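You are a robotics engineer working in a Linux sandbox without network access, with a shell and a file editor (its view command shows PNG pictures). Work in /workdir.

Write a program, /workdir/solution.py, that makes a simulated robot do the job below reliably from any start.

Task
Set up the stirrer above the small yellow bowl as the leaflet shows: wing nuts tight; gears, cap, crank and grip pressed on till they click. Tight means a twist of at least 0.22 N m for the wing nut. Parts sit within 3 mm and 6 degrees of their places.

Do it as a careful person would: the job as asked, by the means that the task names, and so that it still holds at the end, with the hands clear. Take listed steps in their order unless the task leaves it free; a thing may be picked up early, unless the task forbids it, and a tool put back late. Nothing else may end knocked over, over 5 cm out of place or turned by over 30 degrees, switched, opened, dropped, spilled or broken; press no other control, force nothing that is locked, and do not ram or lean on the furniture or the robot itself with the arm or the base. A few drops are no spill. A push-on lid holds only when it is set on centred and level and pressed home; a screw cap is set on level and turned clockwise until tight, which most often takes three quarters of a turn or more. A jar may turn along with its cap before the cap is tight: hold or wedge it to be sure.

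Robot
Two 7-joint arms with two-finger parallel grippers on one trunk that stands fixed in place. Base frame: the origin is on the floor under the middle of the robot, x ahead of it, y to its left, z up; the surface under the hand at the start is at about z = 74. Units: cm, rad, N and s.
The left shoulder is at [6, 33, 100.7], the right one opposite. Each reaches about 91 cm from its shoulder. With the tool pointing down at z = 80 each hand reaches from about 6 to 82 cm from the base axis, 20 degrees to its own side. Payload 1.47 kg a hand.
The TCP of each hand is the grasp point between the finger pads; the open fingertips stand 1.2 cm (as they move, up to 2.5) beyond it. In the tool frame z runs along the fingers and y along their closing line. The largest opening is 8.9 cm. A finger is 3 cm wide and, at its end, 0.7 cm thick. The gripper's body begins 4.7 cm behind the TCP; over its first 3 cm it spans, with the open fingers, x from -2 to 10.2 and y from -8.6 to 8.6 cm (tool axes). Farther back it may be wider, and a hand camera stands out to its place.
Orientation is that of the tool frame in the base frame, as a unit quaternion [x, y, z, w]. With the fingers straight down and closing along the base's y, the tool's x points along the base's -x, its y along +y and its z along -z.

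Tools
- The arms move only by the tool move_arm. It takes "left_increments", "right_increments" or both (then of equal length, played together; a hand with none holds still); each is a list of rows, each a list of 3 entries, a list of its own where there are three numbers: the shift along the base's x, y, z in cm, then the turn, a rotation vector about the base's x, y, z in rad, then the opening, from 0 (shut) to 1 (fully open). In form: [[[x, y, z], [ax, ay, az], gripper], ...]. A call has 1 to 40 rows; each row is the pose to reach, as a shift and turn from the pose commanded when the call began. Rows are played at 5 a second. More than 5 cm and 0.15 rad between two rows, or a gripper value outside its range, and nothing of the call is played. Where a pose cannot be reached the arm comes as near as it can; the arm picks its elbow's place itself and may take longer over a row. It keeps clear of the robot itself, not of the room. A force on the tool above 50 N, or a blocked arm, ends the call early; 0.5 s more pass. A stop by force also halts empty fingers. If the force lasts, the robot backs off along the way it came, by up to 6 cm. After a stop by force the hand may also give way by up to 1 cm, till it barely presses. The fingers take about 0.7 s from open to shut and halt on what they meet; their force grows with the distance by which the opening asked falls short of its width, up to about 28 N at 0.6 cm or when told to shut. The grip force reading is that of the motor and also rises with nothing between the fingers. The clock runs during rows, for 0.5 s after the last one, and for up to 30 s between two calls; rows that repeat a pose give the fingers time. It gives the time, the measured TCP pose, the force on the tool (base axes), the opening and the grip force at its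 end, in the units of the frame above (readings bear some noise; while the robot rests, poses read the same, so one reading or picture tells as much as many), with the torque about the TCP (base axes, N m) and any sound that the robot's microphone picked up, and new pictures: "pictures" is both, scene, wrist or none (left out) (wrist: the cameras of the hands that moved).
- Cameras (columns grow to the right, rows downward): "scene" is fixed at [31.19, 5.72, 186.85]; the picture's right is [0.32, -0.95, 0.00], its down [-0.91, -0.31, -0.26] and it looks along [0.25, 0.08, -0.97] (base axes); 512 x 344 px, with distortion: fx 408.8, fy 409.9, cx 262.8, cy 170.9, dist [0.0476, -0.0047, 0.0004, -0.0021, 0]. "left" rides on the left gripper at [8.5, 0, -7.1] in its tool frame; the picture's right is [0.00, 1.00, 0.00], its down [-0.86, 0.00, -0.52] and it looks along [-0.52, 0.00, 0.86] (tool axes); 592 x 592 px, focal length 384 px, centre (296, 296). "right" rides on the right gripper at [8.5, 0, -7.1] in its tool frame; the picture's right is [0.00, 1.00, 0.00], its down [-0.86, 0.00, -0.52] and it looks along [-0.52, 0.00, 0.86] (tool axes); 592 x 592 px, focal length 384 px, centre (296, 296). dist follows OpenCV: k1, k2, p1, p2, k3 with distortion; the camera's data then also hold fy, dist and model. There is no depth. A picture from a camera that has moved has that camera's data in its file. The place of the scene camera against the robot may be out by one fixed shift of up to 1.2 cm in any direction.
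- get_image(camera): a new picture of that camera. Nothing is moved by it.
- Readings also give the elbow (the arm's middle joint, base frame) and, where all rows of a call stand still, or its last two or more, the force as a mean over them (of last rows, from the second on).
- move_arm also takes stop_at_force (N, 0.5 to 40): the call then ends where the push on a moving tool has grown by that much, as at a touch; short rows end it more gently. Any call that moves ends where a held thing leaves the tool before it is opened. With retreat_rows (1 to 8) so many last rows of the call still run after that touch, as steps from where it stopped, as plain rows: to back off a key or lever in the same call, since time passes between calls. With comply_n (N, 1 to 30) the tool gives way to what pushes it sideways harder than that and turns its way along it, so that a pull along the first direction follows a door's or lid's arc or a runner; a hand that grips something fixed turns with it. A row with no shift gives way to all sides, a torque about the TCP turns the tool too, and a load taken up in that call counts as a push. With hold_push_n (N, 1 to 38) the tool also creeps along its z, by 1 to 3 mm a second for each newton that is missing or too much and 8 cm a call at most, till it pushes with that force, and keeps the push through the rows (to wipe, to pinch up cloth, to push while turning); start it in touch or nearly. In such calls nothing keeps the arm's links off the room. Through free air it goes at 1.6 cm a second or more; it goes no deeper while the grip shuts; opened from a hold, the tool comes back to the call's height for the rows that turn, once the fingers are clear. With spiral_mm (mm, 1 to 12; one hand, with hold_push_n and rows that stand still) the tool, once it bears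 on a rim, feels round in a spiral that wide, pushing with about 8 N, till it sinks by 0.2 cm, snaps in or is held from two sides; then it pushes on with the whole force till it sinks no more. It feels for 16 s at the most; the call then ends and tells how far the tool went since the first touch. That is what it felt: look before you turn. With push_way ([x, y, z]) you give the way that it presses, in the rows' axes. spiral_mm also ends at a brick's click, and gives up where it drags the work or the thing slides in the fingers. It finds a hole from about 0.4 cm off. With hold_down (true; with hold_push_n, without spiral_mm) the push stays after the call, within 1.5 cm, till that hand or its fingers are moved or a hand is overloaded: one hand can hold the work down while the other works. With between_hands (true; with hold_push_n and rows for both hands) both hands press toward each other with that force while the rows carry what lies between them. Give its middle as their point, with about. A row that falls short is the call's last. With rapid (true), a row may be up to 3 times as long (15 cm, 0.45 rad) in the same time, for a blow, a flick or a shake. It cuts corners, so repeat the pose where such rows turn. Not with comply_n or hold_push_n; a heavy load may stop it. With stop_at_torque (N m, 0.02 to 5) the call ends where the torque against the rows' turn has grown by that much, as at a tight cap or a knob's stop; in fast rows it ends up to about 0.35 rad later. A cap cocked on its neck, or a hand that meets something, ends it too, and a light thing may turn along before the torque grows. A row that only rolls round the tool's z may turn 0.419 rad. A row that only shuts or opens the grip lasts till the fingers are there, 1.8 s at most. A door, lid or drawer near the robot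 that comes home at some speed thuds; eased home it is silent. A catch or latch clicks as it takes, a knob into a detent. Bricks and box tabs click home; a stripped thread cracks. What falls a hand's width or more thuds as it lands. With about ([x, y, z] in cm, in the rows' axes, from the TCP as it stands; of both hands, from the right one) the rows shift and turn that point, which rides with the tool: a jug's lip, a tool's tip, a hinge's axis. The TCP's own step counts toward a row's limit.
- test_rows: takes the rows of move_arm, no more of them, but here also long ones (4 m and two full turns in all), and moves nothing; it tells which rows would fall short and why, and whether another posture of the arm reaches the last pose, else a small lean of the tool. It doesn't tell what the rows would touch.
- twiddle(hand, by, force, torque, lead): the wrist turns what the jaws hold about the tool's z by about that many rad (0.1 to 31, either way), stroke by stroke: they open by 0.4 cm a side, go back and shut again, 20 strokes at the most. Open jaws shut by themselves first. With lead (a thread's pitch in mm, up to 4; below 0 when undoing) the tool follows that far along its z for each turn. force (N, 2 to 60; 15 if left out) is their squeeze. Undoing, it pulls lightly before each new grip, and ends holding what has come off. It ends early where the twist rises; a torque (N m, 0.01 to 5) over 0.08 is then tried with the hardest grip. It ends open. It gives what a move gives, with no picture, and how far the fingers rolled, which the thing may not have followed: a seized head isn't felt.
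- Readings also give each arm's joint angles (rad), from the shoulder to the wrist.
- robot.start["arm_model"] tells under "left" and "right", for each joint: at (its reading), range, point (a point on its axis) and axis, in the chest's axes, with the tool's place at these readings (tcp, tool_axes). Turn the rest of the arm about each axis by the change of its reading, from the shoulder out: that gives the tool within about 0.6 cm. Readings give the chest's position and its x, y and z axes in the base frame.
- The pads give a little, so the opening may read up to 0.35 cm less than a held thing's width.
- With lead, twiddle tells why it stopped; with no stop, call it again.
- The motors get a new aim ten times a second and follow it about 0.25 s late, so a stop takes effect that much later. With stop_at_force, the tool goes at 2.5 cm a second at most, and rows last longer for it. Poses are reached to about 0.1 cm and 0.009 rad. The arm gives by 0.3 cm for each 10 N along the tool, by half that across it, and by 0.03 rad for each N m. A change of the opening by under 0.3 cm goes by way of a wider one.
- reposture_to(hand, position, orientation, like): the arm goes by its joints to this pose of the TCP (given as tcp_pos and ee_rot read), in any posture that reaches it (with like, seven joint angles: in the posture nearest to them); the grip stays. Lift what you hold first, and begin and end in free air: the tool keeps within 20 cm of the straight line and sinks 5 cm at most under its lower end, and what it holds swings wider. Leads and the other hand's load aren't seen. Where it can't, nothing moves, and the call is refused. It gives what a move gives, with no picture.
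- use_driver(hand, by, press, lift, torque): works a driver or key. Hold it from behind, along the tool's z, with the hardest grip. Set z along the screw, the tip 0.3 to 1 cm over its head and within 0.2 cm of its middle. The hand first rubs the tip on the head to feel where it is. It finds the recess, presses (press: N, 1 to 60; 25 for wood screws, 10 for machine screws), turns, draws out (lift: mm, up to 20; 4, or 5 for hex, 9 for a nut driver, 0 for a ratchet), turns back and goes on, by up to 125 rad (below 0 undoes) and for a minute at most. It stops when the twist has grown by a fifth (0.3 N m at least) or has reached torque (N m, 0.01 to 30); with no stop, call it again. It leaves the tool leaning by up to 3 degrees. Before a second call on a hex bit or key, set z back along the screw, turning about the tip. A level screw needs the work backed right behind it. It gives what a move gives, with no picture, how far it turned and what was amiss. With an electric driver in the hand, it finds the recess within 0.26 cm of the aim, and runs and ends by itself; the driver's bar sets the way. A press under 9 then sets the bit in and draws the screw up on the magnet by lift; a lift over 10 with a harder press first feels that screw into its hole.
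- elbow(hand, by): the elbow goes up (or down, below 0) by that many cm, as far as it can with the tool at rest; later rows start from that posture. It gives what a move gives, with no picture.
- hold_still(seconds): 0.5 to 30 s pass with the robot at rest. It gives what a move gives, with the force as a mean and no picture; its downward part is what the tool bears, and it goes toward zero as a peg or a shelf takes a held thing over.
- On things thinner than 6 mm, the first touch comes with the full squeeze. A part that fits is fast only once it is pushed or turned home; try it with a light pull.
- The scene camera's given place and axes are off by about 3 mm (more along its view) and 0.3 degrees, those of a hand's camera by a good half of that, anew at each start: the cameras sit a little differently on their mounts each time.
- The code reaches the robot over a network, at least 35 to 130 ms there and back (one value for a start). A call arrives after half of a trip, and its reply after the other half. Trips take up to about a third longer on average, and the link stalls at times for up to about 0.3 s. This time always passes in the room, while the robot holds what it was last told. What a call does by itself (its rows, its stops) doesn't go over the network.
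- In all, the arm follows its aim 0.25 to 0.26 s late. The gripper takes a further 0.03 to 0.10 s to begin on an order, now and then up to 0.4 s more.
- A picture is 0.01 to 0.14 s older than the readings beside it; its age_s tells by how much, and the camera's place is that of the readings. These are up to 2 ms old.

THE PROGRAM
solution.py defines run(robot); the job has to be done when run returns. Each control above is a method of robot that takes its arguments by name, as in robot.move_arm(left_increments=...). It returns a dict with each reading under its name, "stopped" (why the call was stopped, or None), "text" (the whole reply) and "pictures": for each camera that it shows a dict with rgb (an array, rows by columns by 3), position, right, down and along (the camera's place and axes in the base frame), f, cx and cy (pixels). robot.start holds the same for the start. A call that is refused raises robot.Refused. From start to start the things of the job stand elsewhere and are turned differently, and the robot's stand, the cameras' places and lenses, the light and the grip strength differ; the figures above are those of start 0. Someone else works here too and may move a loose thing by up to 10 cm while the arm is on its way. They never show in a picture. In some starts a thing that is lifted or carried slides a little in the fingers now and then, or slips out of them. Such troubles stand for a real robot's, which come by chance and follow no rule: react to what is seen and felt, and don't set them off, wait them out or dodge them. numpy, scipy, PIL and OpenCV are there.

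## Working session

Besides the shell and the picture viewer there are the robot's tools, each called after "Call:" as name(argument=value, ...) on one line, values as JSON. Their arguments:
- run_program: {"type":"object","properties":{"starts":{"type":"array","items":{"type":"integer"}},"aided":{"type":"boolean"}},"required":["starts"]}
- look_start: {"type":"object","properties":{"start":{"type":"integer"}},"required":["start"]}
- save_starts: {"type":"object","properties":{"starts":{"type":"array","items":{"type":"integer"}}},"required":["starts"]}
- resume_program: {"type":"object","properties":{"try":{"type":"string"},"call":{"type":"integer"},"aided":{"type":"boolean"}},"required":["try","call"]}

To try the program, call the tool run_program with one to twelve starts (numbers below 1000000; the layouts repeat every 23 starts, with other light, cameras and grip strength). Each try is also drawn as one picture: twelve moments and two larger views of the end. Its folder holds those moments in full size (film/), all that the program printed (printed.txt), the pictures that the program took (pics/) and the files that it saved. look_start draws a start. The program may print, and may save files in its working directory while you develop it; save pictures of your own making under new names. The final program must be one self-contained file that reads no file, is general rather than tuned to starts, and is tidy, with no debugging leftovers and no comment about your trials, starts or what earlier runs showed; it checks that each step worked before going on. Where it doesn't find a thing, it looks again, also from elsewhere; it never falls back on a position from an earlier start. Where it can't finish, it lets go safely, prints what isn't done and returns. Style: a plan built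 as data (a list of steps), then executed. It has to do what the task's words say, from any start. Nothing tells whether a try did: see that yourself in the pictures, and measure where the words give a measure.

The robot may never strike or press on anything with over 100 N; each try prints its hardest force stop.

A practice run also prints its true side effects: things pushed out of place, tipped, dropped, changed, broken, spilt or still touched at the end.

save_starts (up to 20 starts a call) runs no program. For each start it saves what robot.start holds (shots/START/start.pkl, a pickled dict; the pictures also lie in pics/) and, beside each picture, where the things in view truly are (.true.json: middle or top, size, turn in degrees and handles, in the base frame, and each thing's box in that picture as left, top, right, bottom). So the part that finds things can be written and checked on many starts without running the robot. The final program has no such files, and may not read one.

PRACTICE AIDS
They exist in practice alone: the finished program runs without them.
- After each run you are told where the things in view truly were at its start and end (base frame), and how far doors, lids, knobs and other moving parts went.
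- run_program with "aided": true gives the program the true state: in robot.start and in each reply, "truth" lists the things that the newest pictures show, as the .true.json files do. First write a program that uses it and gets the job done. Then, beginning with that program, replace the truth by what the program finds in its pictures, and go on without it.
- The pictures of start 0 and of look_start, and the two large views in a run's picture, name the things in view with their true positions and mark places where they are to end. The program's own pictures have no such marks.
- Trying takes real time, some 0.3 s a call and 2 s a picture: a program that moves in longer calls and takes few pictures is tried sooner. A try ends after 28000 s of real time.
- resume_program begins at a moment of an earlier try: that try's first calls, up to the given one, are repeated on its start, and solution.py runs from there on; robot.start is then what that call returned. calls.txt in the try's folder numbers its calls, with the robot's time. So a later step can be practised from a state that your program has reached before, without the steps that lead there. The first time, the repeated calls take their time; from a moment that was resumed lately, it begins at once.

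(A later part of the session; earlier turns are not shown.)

View /workdir/pics/a.png

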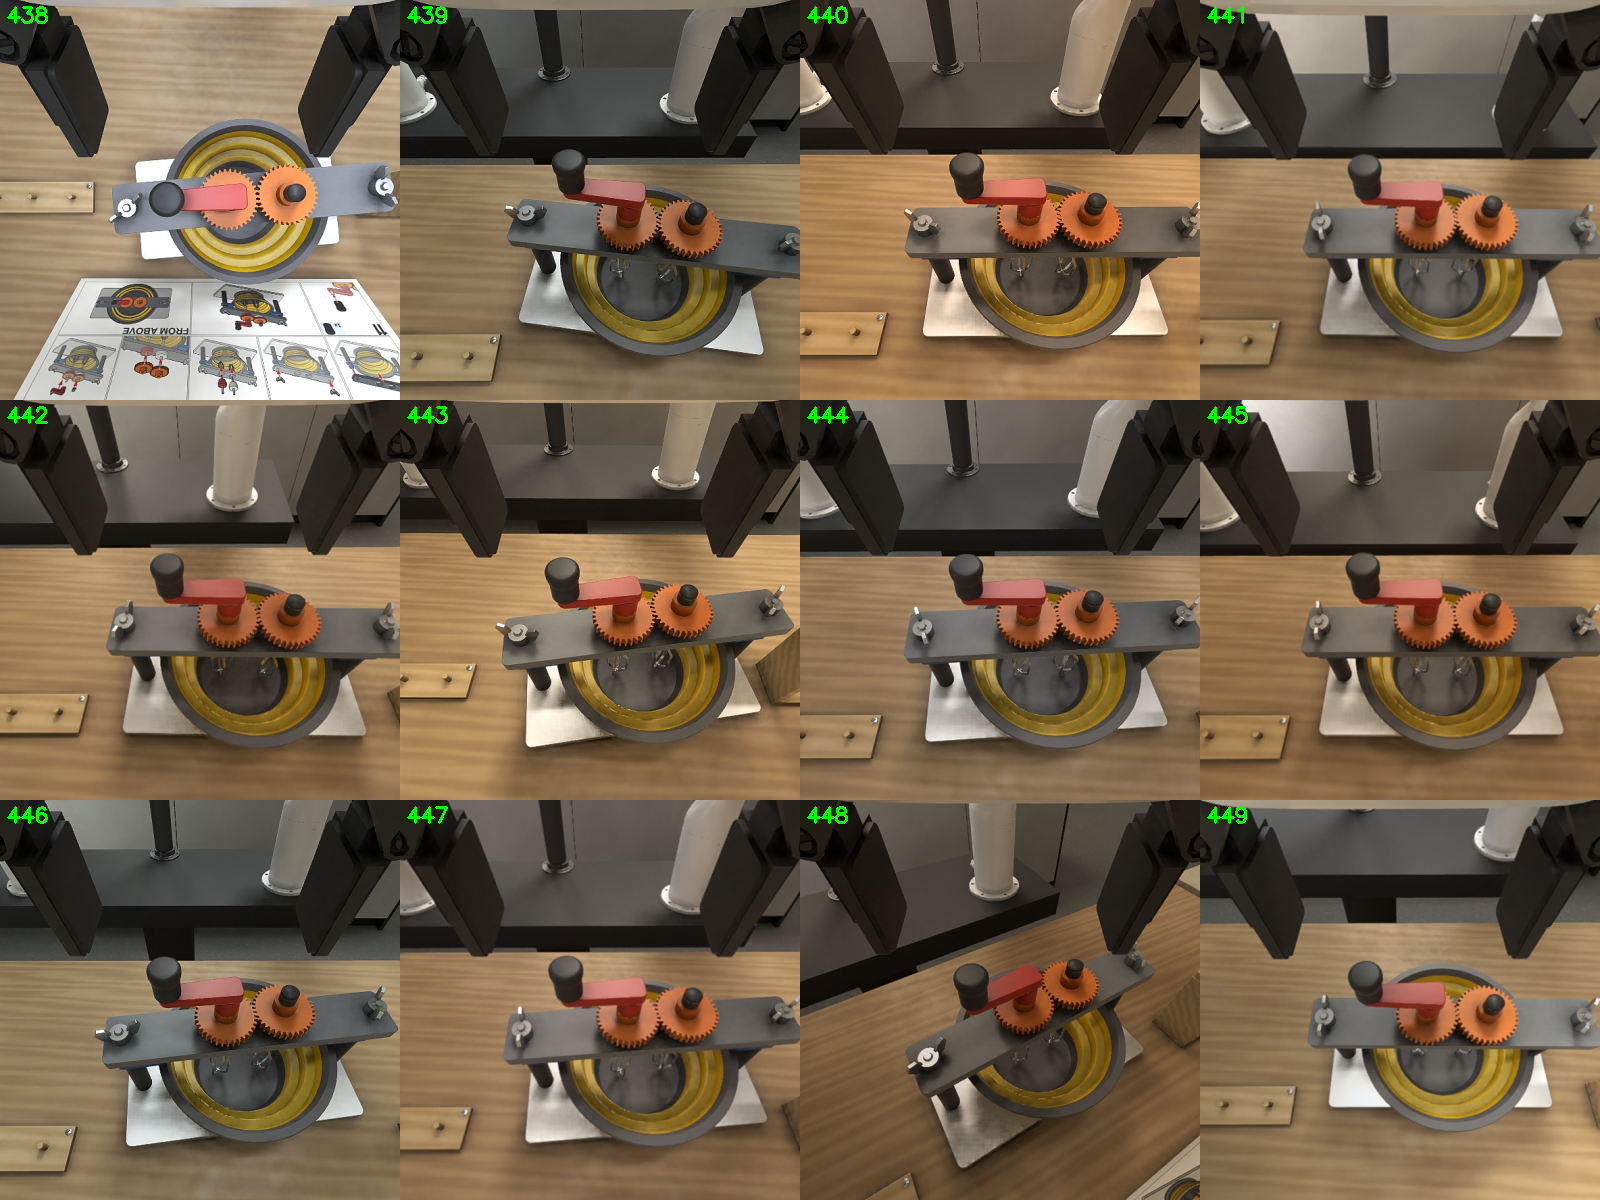

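```bash
cd /workdir; sed -n 280,345p src/70_work.py; echo ......; sed -n 440,720p src/70_work.py; grep -n "RIM_SHIFT" src/*.py
```

```text
            arm.set_width(reach.opening)
            arm.glide(reach.hover, pace=1.5)
            self.forget(part)
            raise Trouble(f"the fingers missed the {part.shape.name}")
        if part.shape is NUT:
            self.unscrew(arm)
        self.lift(arm)
        arm.shunned.pop()
        part.doubts = 0

    def anchor(self, arm, part, hold):
        """Measures how the fingers have closed on a part that still lies; whether it is there."""
        part.pose = squared(part, hold, arm.pose)
        view, others, span = arm.picture(), self.others(part), np.linspace(-1, 1, 11)
        pads, axes = apply(part.pose @ hold.pose, Z * hold.length / 2), part.pose[:3, :3]
        if part.shape is BOWL:
            shifts, turns = (0.15, 0.15, 0.1), (0.03, 0.03, 0.05)
            moves = moves_about(pads, in_hand_ways(arm.pose)[1:], 0.5 * span, 0.1 * span, 0.1 * span)
        else:
            shifts, turns = (0.1, 0.1, 0.01), (0.001, 0.001, 0.05)
            moves = moves_about(pads, [*np.eye(6)[:2], (0, 0, 0, *axes[:, 2])], 0.3 * span, 0.3 * span,
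                                0.15 * span * bool(part.shape.period))
        lever = pads - part.pose[:3, 3]
        prior = stiffness((*shifts, 9, 9, 9), lever=lever) + stiffness((9, 9, 9, *turns), axes, lever)
        merit, seen = locate(part, view, others, prior, moves)
        self.trace("anchor", seen, view, part.pose)
        if merit > 0.3:
            part.pose = seen.pose
        hidden = len(outline(part, view, others)[0]) < 30
        if hidden or merit > 0.3 - 0.1 * part.doubts or part.shape.colour and colour_match(part, view) > 0.4:
            arm.held, arm.grasp, arm.source = part, inverse(part.pose) @ arm.pose, part.pose
        return arm.held is part

    def lift(self, arm):
        """Draws the held part clear of what is round it: straight up, or else back along the fingers."""
        obstacles, ways = self.obstacles(), []
        for way in Z, unit(0.3 * Z - arm.pose[:3, 2]):
            gaps = [obstacles.gap(frame(way * length) @ arm.held.pose, arm.held.shape.solids + arm.held.shape.wires)
                    for length in range(20)]
            poses = [frame(way * length) @ arm.pose for length in range(20)]
            length = next((k for k in range(4, 20) if gaps[k] > 2.8), 7)
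            tightest = min(obstacles.gap(pose, hand_solids(arm.width), 0.8) for pose in poses[2:length])
            ways.append((2 * min(min(gaps[1:length]) - gaps[0], 0) + tightest + 0.15 * (way is Z), poses[length]))
        arm.glide(max(ways, key=lambda way: way[0])[1], pace=1.5, rest=0)
        arm.check_way()

    def follow_slide(self, arm, view):
        """Takes account of how the held part has moved in the fingers; whether that is clear."""
        part, rim = arm.held, arm.held.shape is BOWL
        pads, span = apply(arm.pose, Z * (tip_reach(arm.width) - 1)), np.linspace(-1, 1, 9)
        ways, axes, lever = in_hand_ways(arm.pose), arm.pose[:3, :3], pads - part.pose[:3, 3]
        prior = stiffness((0.3, 0.1, 0.3, 0.1, 0.1, 0.03) if rim else (0.1, 0.02, 0.3, 0.003, 0.1, 0.01), axes, lever)
        moves = moves_about(pads, [np.r_[-Z, 0, 0, 0], *ways[1:]], np.arange(-0.5, 0.9, 0.1),
                            (-0.3, 0, 0.3) if rim else (0,), 0.1 * span if rim else (0,), np.arange(-0.4, 0.41, 0.025))
        merit, seen = locate(part, view, (), prior, moves)
        steady = refit(part, view, (), stiffness((0.04, 0.02, 0.04, 0.001, 0.001, 0.003), axes, lever), (3, 2, 2))
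        doubtful = merit < edge_match([steady], [view]) + 0.1 or apart(seen, steady, view) < 2
        if merit < 0.3 or doubtful and not rim:
            seen = steady
        clear = len(outline(seen, view)[0]) < 50 or edge_match([seen], [view]) > 0.22
        if not clear:
            moves = moves_about(pads, ways[[0, 1, 3]], np.arange(-1.2, 1.3, 0.15), np.arange(-0.6, 2, 0.15), 0.1 * span[::2])
            swings = np.arange(-1.4, 1.5, 0.2)
            fits = [locate(Thing(part.shape, swing @ part.pose), view, (), prior, moves)[1]
                    for swing in moves_about(pads, ways[3:], swings)]
            merits = [match(thing, [view]) for thing in fits] - 0.1 * np.abs(swings)
......
        """Lowers the held part on a place till it bears; if it has moved much in the fingers, looks where it lies."""
        part, grasp = arm.held, arm.grasp
        reach = self.bring(arm, place)
        known = self.follow_slide(arm, arm.picture()) and alike(arm.grasp, grasp)
        goal = raised(place.pose @ reach.spin @ (arm.grasp if known else grasp), place.drop)
        if known:
            arm.glide(raised(goal, 1.2))
            arm.check_way()
        arm.glide(raised(goal, -0.3), pace=0.2, stop_at_force=3)
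        self.trace("down", part, None, place.pose @ reach.spin)
        known &= abs(arm.pose[2, 3] - goal[2, 3]) < 0.7 and not arm.slipped
        self.let_go(arm, reach.opening, 4)
        part.pose = place.pose @ reach.spin
        if not (known and place.steady):
            self.forget(part)

    def sink(self, arm, goal, free_torque=None):
        """Lowers the tool to a pose, unless the held part bears on something; whether it is there freely."""
        start = arm.pose[2, 3] - goal[2, 3]
        slow = np.linspace(min(start, 0.8), 0, 7)
        heights = [*np.linspace(start, slow[0], int(np.ceil((start - slow[0]) / 2)) + 1)[1:], *slow[1:]]
        arm.follow([raised(goal, height) for height in heights], stop_at_force=4)
        self.trace("sunk", arm.held, None, goal @ inverse(arm.grasp))
        return arm.pose[2, 3] - goal[2, 3] < 0.2 and (
            free_torque is None or np.linalg.norm((arm.torque - free_torque)[:2]) < 0.15)

    def slide_on(self, arm, step, seat):
        """Lowers the held part over the edges on its way, pecking round where it catches; whether it gets there."""
        goal, torque = seat @ arm.grasp, arm.torque
        edges = np.arange(step.depth - 0.3, 0, -0.3) if step.shape is BRIDGE else (
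            step.depth - 0.4 - np.array((0, THREAD_LENGTH) if step.carrier == "base" else (0,)))
        for level in [*edges[edges > step.stop + 0.2], step.stop - 0.05]:
            for count, peck in enumerate(PECKS):
                guided = step.shape is not BOWL and (arm.pose - goal)[2, 3] < step.depth - 0.45
                offset = peck * (0.08 if guided else 0.16)
                trial = frame(offset) @ goal
                if count:
                    arm.follow([raised(arm.commanded, 0.15), raised(trial, (arm.pose - goal)[2, 3] + 0.15)])
                free = self.sink(arm, raised(trial, level), torque if level > 0 else None)
                if arm.slipped:
                    return False
                if arm.snapped or not free and (arm.pose - goal)[2, 3] < step.enough:
                    return True
                goal = frame((GIVE * arm.force + 0.7 * offset * free) * (1, 1, 0)) @ goal
                if free:
                    break
            else:
                return step.finish == "set" and (arm.pose - goal)[2, 3] < 0.7
        return True

    def press(self, arm, seat):
        """Pushes the held part down, harder and harder while it bears on its place; whether it snaps home."""
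        if self.sink(arm, raised(arm.pose, seat[2, 3] - 0.6 - arm.held.pose[2, 3])):
            return arm.snapped
        for force in (10, 14, 20):
            if not arm.snapped and not arm.slipped and arm.held.pose[2, 3] > seat[2, 3] - 0.7:
                arm.play(STILL * 6, hold_push_n=force, push_way=DOWNWARD)
                self.trace(f"pressed {force}", arm.held, None, seat)
        return arm.snapped

    def strokes(self, arm, seat, height, sense, **options):
        """Turns the held nut down (sense 1) or up (-1) about the axis that the hand feels; yields after each half turn."""
        nut = arm.held
        axis = frame(np.r_[nut.pose[:2, 3], seat[2, 3]], seat[:3, :3])
        for _ in range(22):
            stroke = np.clip(2.0 - sense * arm.chain.roll_sense * arm.joints[6], 0.2, np.pi)
            poses = [turned_about(axis, -sense * angle) @ arm.pose for angle in np.linspace(0, stroke, 24)[1:]]
            arm.follow(poses, hold_push_n=3, push_way=[0, 0, -sense], **options)
            self.trace("stroke", nut, None, axis)
            yield nut.pose[2, 3] - seat[2, 3]
            yielded = (arm.pose - poses[-1])[:3, 3] + GIVE * arm.force
            axis = frame(yielded * (0.4, 0.4, 0) * (stroke > 2)) @ axis
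            height = np.clip(height - sense * THREAD_PITCH * stroke / (2 * np.pi), 0, THREAD_START)
            arm.held = None
            arm.set_width(5.6)
            nut.pose = nearest_spin(raised(axis, height), nut.pose)
            tool = nearest_spin(nut.pose @ grasp_on(NUT.holds[0], 0), arm.pose)
            arm.follow([tool @ turn(-Z * sense * angle) for angle in [*np.linspace(0, np.pi, 9), np.pi, np.pi]],
                       [5.6] * 10 + [0], rapid=True)
            arm.held, arm.grasp = nut, inverse(nut.pose) @ arm.pose

    def screw(self, arm, seat):
        """Screws the held nut down till the twist says that it is tight; whether it is."""
        return any(height < 0.25 and "torque" in (arm.stopped or "")
                   for height in self.strokes(arm, seat, THREAD_START, 1, stop_at_torque=NUT_TORQUE))

    def unscrew(self, arm):
        """Screws the held nut off, if it sits on a rod."""
        for seat in [self.place_for(step).pose for step in self.plan if step.shape is NUT]:
            x, y, z = apply(inverse(seat), arm.held.pose[:3, 3])
            if math.hypot(x, y) < 0.4 and abs(z) < THREAD_LENGTH:
                if not any(height > THREAD_LENGTH for height in self.strokes(arm, seat, z, -1)):
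                    self.let_go(arm, 5.6, 4)
                    raise Trouble("the wing nut does not come off")

    def crank_back(self, arm):
        """Turns the crank by its grip to where the leaflet shows it."""
        crank, start = self.mounted["crank"], arm.pose
        angle = np.clip(difference(self.place_for(self.step_named("crank")).pose, crank.pose)[5], -0.8, 0.8)
        if abs(angle) > 0.03:
            arm.follow([turned_about(crank.pose, share * angle) @ start for share in np.r_[np.linspace(0.1, 1, 10), 1]],
                       stop_at_force=5)
            self.move_along(crank, turned_about(crank.pose, difference(arm.pose, start)[5]) @ crank.pose)

    def line_up(self, arm, step):
        """Carries the held part to above its place, till neither has moved on the way; returns the Reach."""
        for _ in range(4):
            place, grasp = self.place_for(step), arm.grasp
            reach = self.bring(arm, place)
            view = arm.picture()
            if not self.follow_slide(arm, view):
                raise Trouble(f"the {step.name} has moved in the fingers")
            if not self.follow_stirrer(view):
                self.find_base_again()
            elif alike(self.place_for(step).pose, place.pose) and alike(inverse(arm.grasp), inverse(grasp), 2.5):
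                self.refit_carrier(self.mounted[step.carrier], view)
                return reach
        raise Trouble(f"the place of the {step.name} is not clear")

    def set_on(self, arm, step):
        """Carries the held part to its place and slides it on; returns the Reach, the seat and whether it is on."""
        reach = self.line_up(arm, step)
        seat = self.mounted[step.carrier].pose @ step.seat @ reach.spin @ shift(y=RIM_SHIFT * (step.shape is BOWL))
        above = raised(seat @ arm.grasp, step.depth + 0.4)
        arm.glide(raised(above, 2), rest=0)
        arm.check_way()
        arm.aim(above, pace=0.5, stop_at_force=6)
        self.trace("above", arm.held, None, raised(seat, step.depth + 0.4))
        if arm.stopped and not arm.slipped and arm.pose[2, 3] > above[2, 3] + 0.7:
            raise Trouble(f"something is in the way of the {step.name}")
        on = not arm.slipped and self.slide_on(arm, step, seat)
        return reach, seat, on and (step.finish != "press" or arm.snapped or self.press(arm, seat))

    def draw_off(self, arm, step, seat):
        """Lifts the held part off its place again; whether it comes."""
        arm.glide(raised(arm.pose, seat[2, 3] + step.depth + 1.5 - arm.held.pose[2, 3]), pace=0.5, stop_at_force=7)
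        return not arm.stopped

    def mount(self, arm, step):
        part, arm.snapped = arm.held, False
        for _ in range(2):
            reach, seat, on = self.set_on(arm, step)
            if on or arm.slipped or not self.draw_off(arm, step, seat):
                break
            arm.shunned.append(reach.pose)
        else:
            raise Trouble(f"the {step.name} does not go on")
        fast = step.finish == "set" or on and (step.finish == "press" or self.screw(arm, seat))
        if fast and step.carrier == "crank":
            self.crank_back(arm)
        self.let_go(arm, reach.opening, max(step.depth - 2, 3))
        self.confirm(arm, step, part, fast)

    def glances(self, arm, spot):
        """Pictures of a spot: from where the hand is, if it points down, and then from two sides."""
        if steepness(arm.pose) < 0.85:
            yield arm.picture()
        for more in 0, 1.6:
            view = self.look(arm, spot, 24, yaw_of(arm.pose @ DOWN) + more, -0.3)
            if view:
                yield view

    def seen_at(self, step, part, seat, views):
        """A part as some views show it at its seat, or caught on the way there."""
        others, play, fits = self.others(part), 0.3 if step.shape is BOWL else 0.1, []
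        for height in 0, 1.2, max(step.depth - THREAD_LENGTH, 0.5), step.depth:
            seen = Thing(step.shape, raised(seat, height))
            fit([seen], views, others, (8, 6, 4, 3, 2, 2), [stiffness((play, play, 0.1, 0.02, 0.02, 0.2))])
            seen.pose = seen.pose if step.shape.period else nearest_spin(seen.pose, seat)
            seen.merit = match(seen, views, others) + 0.1 * (height == 0)
            fits.append(seen)
        return max(fits, key=lambda seen: seen.merit)

    def confirm(self, arm, step, part, fast):
        """Looks whether a part sits in its place, and notes it as mounted or as loose."""
        carrier, views, seen = self.mounted[step.carrier], [], None
        for view in self.glances(arm, part.heart):
            views.append(view)
            self.follow_stirrer(view)
            seat = carrier.pose @ step.seat
            seat = nearest_spin(seat, part.pose) if step.finish == "screw" else seat
            seen = self.seen_at(step, part, seat, views)
            self.trace("mounted", seen, view, seat)
            error = difference(seen.pose, seat)
            worst = max(np.linalg.norm(error[:2]), abs(error[2]), 2.7 * np.linalg.norm(error[3:]))
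            seated = seen.merit > 0.45 and worst < 0.23
            if fast and (seated or step.finish != "set"):
                part.pose = moved(seat, error * LEVEL * seated)
                part.carrier, self.mounted[step.name] = carrier, part
                for thing in carrier, part:
                    if thing.shape.tips:
                        self.refit_carrier(thing, view)
                return
        if seen and seen.merit > 0.5:
            part.pose = seen.pose
        else:
            self.forget(part)
        raise Trouble(f"the {step.name} is not home")

    def free_hands(self):
        """Puts down whatever a hand still holds after a trouble, or looks for what it has lost."""
        arm = self.active
        part = arm.held
        if arm.slipped:
            arm.held = None
            self.rise(arm, 4, part)
            self.forget(part)
        elif part:
            self.lift(arm)
            self.put_down(arm, self.place_to_leave(arm))

    def place_to_leave(self, arm):
        """A free place on the table where the hand can easily let go of what it holds, or else where that lay."""
        part, around, found = arm.held, self.obstacles(), []
        for drop, rest in itertools.product((0, 0.6, 1.5), part.shape.rests):
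            for stop in itertools.islice(self.resting_places(arm, part, rest), 16):
                stop.drop = drop
                reach = reach_place(arm, stop, arm.width, arm.grasp, around)
                if reach and reach.cost < 1.5:
                    return stop
                found += [(reach.cost + drop, stop)] if reach else []
        return min(found, key=lambda option: option[0])[1] if found else Place(arm.source, part.shape.period)

    def advance(self, step):
        """Mounts a step's part, or does the next thing that is needed for that."""
        if not self.loose(step.shape):
            self.search_table(step.shape)
        place, parts = self.place_for(step), self.loose(step.shape)
        if not parts:
            self.phantoms.clear()
            raise Trouble(f"no {step.shape.name} is in sight")
        seat = cKDTree(apply(place.pose, step.shape.cloud))
        blockers = [other for other in self.loose() if other not in parts and seat.query(other.cloud)[0].min() < 0.7]
        free = [part for part in parts if not any(self.lying_on(part))]
        if not blockers and free:
            routes = []
            for part in free:
                around = self.obstacles(part)
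                routes.append((*self.route(part, step, around, around), part))
            _, pick, part = min(routes, key=lambda route: route[0])
            if pick:
                self.trace(f"route {_:.1f}", part, pick=pick, direct=True)
                self.take(pick, part)
                return self.mount(pick.arm, step)
        first = blockers or free or list(self.lying_on(parts[0]))
        if not any(map(self.move_aside, first)):
            self.forget(first[0])
            raise Trouble(f"there is no way to take the {first[0].shape.name}")

    def persist(self, name, action, tries):
        """Repeats an action, with free hands, till it tells that its work is done; whether it is."""
        for _ in range(tries):
            try:
                self.free_hands()
                if action():
                    return True
            except (Trouble, self.robot.Refused, ValueError, cv2.error) as trouble:
                print(f"{name}: {trouble}")
                self.trace(f"!! {trouble}")
        return False

    def is_crowded(self, part):
        """Whether a part would be shut in by the stirrer, or could be taken only at the risk of disturbing it."""
        step = self.next_step(part.shape)
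        gap = cKDTree(Obstacles(self.planned(each.name) for each in self.plan).cloud).query(part.cloud)[0].min()
        limit = LAST_RESORT
        if step.carrier == "base" and gap < 14:
            ways = itertools.islice(picks(self.arms, part, Obstacles(self.site(self.plan[0]))), 8)
            limit = min([limit] + [pick.cost + 0.3 for pick in ways])
        return gap < 1.0 or not any(pick.cost < limit for pick in picks(self.arms, part, Obstacles(self.site(step))))

    def clear_site(self):
        """Moves one part that lies too near to where the stirrer goes; whether none is left."""
        for part in self.loose():
            if part.shape is not BOWL and self.cleared.count(part) < 2 and self.is_crowded(part):
                self.cleared.append(part)
                if self.move_aside(part):
                    return False
        return True

    def is_askew(self, step):
src/70_work.py:24:RIM_SHIFT = 0.1         # how far a bowl that hangs by its rim moves away from the hand as it is set down
src/70_work.py:562:        seat = self.mounted[step.carrier].pose @ step.seat @ reach.spin @ shift(y=RIM_SHIFT * (step.shape is BOWL))
```

```bash
cd /workdir; head -70 runs/045_start439/calls.txt | cut -c1-260; grep -n -i "50 N\|overload\|above\|too great\|force on the tool" runs/045_start442/calls.txt | cut -c1-260 | head -30
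```

```text
1 1.2 s move_arm
2 2.6 s move_arm
3 6.7 s reposture_to
4 8.1 s reposture_to
5 8.2 s get_image
6 10.8 s reposture_to
7 10.9 s get_image
8 13.4 s reposture_to
9 13.5 s get_image
10 15.3 s reposture_to
11 15.4 s get_image
12 18.3 s reposture_to
13 18.4 s get_image
14 20.6 s reposture_to
15 23.0 s reposture_to
16 23.1 s get_image
17 25.9 s reposture_to
18 26.0 s get_image
19 27.7 s reposture_to
20 27.8 s get_image
21 30.6 s reposture_to
22 30.7 s get_image
23 64.3 s reposture_to
24 66.7 s reposture_to
25 66.8 s get_image
26 68.2 s move_arm
27 69.2 s move_arm
28 71.9 s move_arm
29 73.4 s move_arm
30 73.5 s get_image
31 75.0 s move_arm
32 77.5 s move_arm
33 81.7 s move_arm
34 83.3 s move_arm
35 83.5 s get_image
36 84.8 s move_arm
37 87.3 s move_arm
38 88.3 s move_arm
39 89.7 s move_arm
40 91.0 s move_arm
41 97.4 s reposture_to
42 97.5 s get_image
43 98.9 s move_arm
44 99.9 s move_arm
45 101.0 s move_arm
46 103.6 s move_arm
47 104.8 s move_arm
48 104.9 s get_image
49 106.3 s move_arm
50 108.7 s move_arm
51 112.4 s move_arm
52 114.2 s move_arm
53 114.3 s get_image
54 116.0 s move_arm
55 117.8 s move_arm
56 119.6 s move_arm
57 121.6 s move_arm
58 122.6 s move_arm
59 124.0 s move_arm
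60 125.6 s move_arm
61 125.7 s get_image
62 128.1 s move_arm
63 130.4 s reposture_to
64 131.6 s move_arm
65 131.8 s get_image
66 133.1 s move_arm
67 134.1 s move_arm
68 135.1 s move_arm
69 137.8 s move_arm
70 139.1 s move_arm
```

```bash
cd /workdir; cut -d' ' -f4- runs/045_start442/calls.txt | cut -c1-110 | sort | uniq -c | sort -rn | head -20; grep -n "stop" runs/045_start442/calls.txt | cut -c1-200 | head -60; cat runs/045_start442/printed.txt; ls runs/045_start442/film
```

```text
    494 move_arm
    185 get_image
    140 reposture_to
right wing nut: the wing nut slipped out
right wing nut: the fingers missed the wing nut
right wing nut: the fingers missed the wing nut
right wing nut: the fingers missed the wing nut
right wing nut: the fingers missed the wing nut
right wing nut: there is no way to take the wing nut
right wing nut: no wing nut is in sight
right wing nut: the fingers missed the wing nut
right wing nut: the fingers missed the wing nut
white beater: the white beater slipped out
the stirrer is set up
00_0s.png
01_82s.png
02_119s.png
03_190s.png
04_265s.png
05_409s.png
06_572s.png
07_888s.png
08_1058s.png
09_1311s.png
10_1534s.png
11_1839s.png
```

View /workdir/runs/045_start442/film.png

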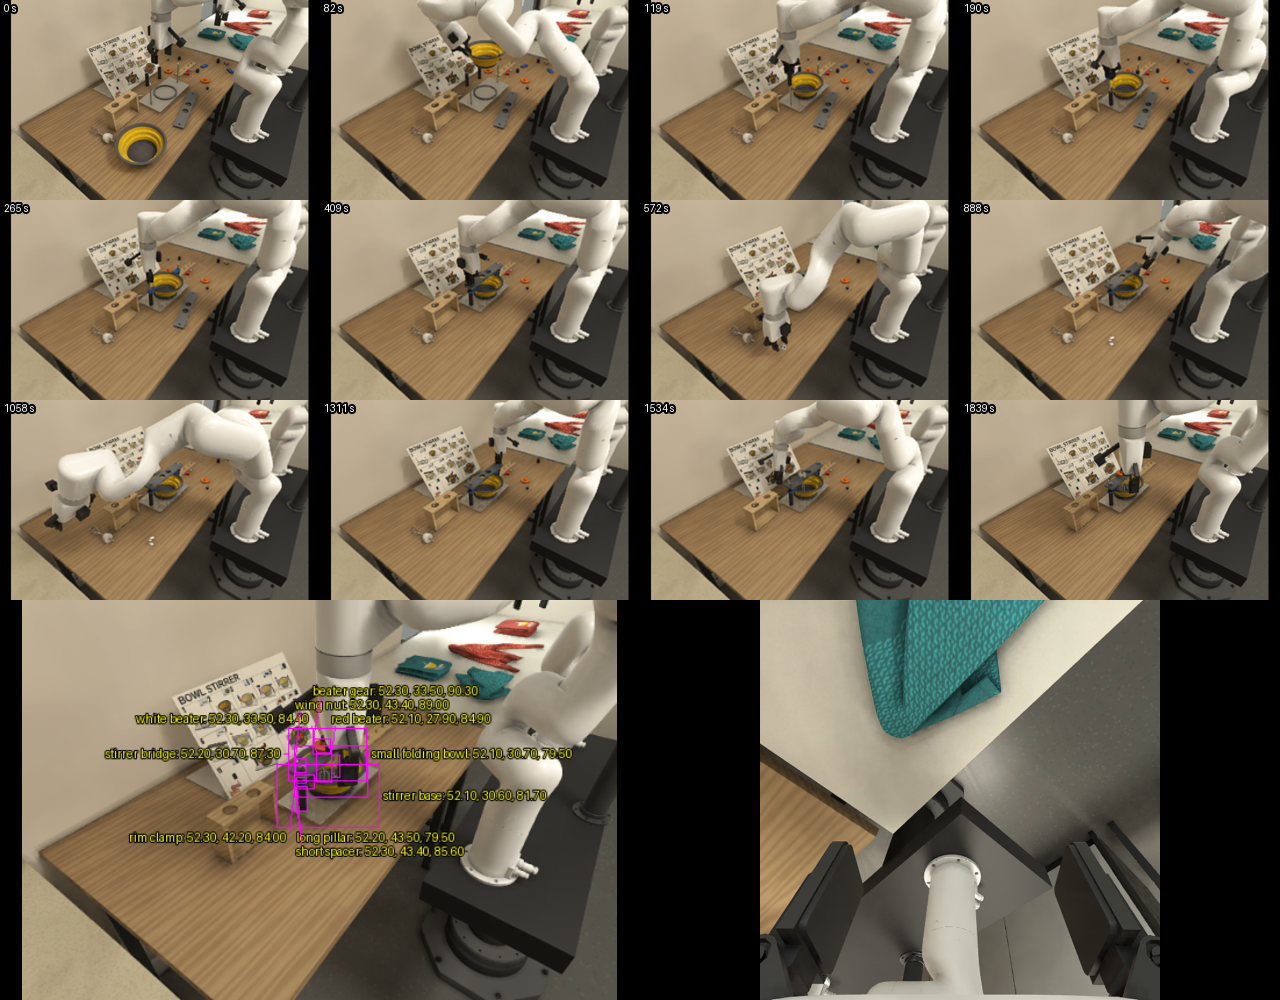

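```bash
cd /workdir; cmp solution.py runs/045_start449/solution.py && cmp solution.py dev/solution_044.py && echo "delivered file = tested file"; python -m py_compile solution.py && echo compiles; grep -n "^import\|^from" solution.py; echo "leftovers:"; grep -n -i "trace\|truth\|open(\|imwrite\|imread\|pickle\|debug\|FRESH\b\|np.load\|np.save" solution.py; echo "prints:"; grep -n "print(" solution.py; echo "troubles in the last 24 tries:"; cat runs/044_*/printed.txt runs/045_*/printed.txt | sed 's/^[^:]*: //' | sed -E 's/the fingers missed.*/missed/; s/.*slipped out/slipped out/; s/.*stood aslant/aslant/' | cut -c1-70 | sort | uniq -c | sort -rn; echo "tries with slips:"; grep -l "slipped out" runs/044_*/printed.txt runs/045_*/printed.txt
```

```text
delivered file = tested file
compiles
3:import functools
4:import itertools
5:import math
6:from dataclasses import dataclass, field
8:import cv2
9:import numpy as np
10:from scipy.spatial import ConvexHull, cKDTree
11:from scipy.spatial.transform import Rotation
leftovers:
prints:
2311:                print(f"{name}: {trouble}")
2349:                print(f"{step.name}: it is askew and has to be mounted anew")
2462:    print("not done: " + ", ".join(left) if left else "the stirrer is set up")
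troubles in the last 24 tries:
     24 the stirrer is set up
     21 missed
     10 slipped out
      3 the place is out of reach
      3 aslant
      1 there is no way to take the wing nut
      1 the pillar is not where it was
      1 the left arm was stopped: stopped in row 3 (left hand): the force on t
      1 the crank was askew
      1 the cap does not go on
      1 no wing nut is in sight
tries with slips:
runs/044_start434/printed.txt
runs/044_start437/printed.txt
runs/045_start442/printed.txt
runs/045_start446/printed.txt
```

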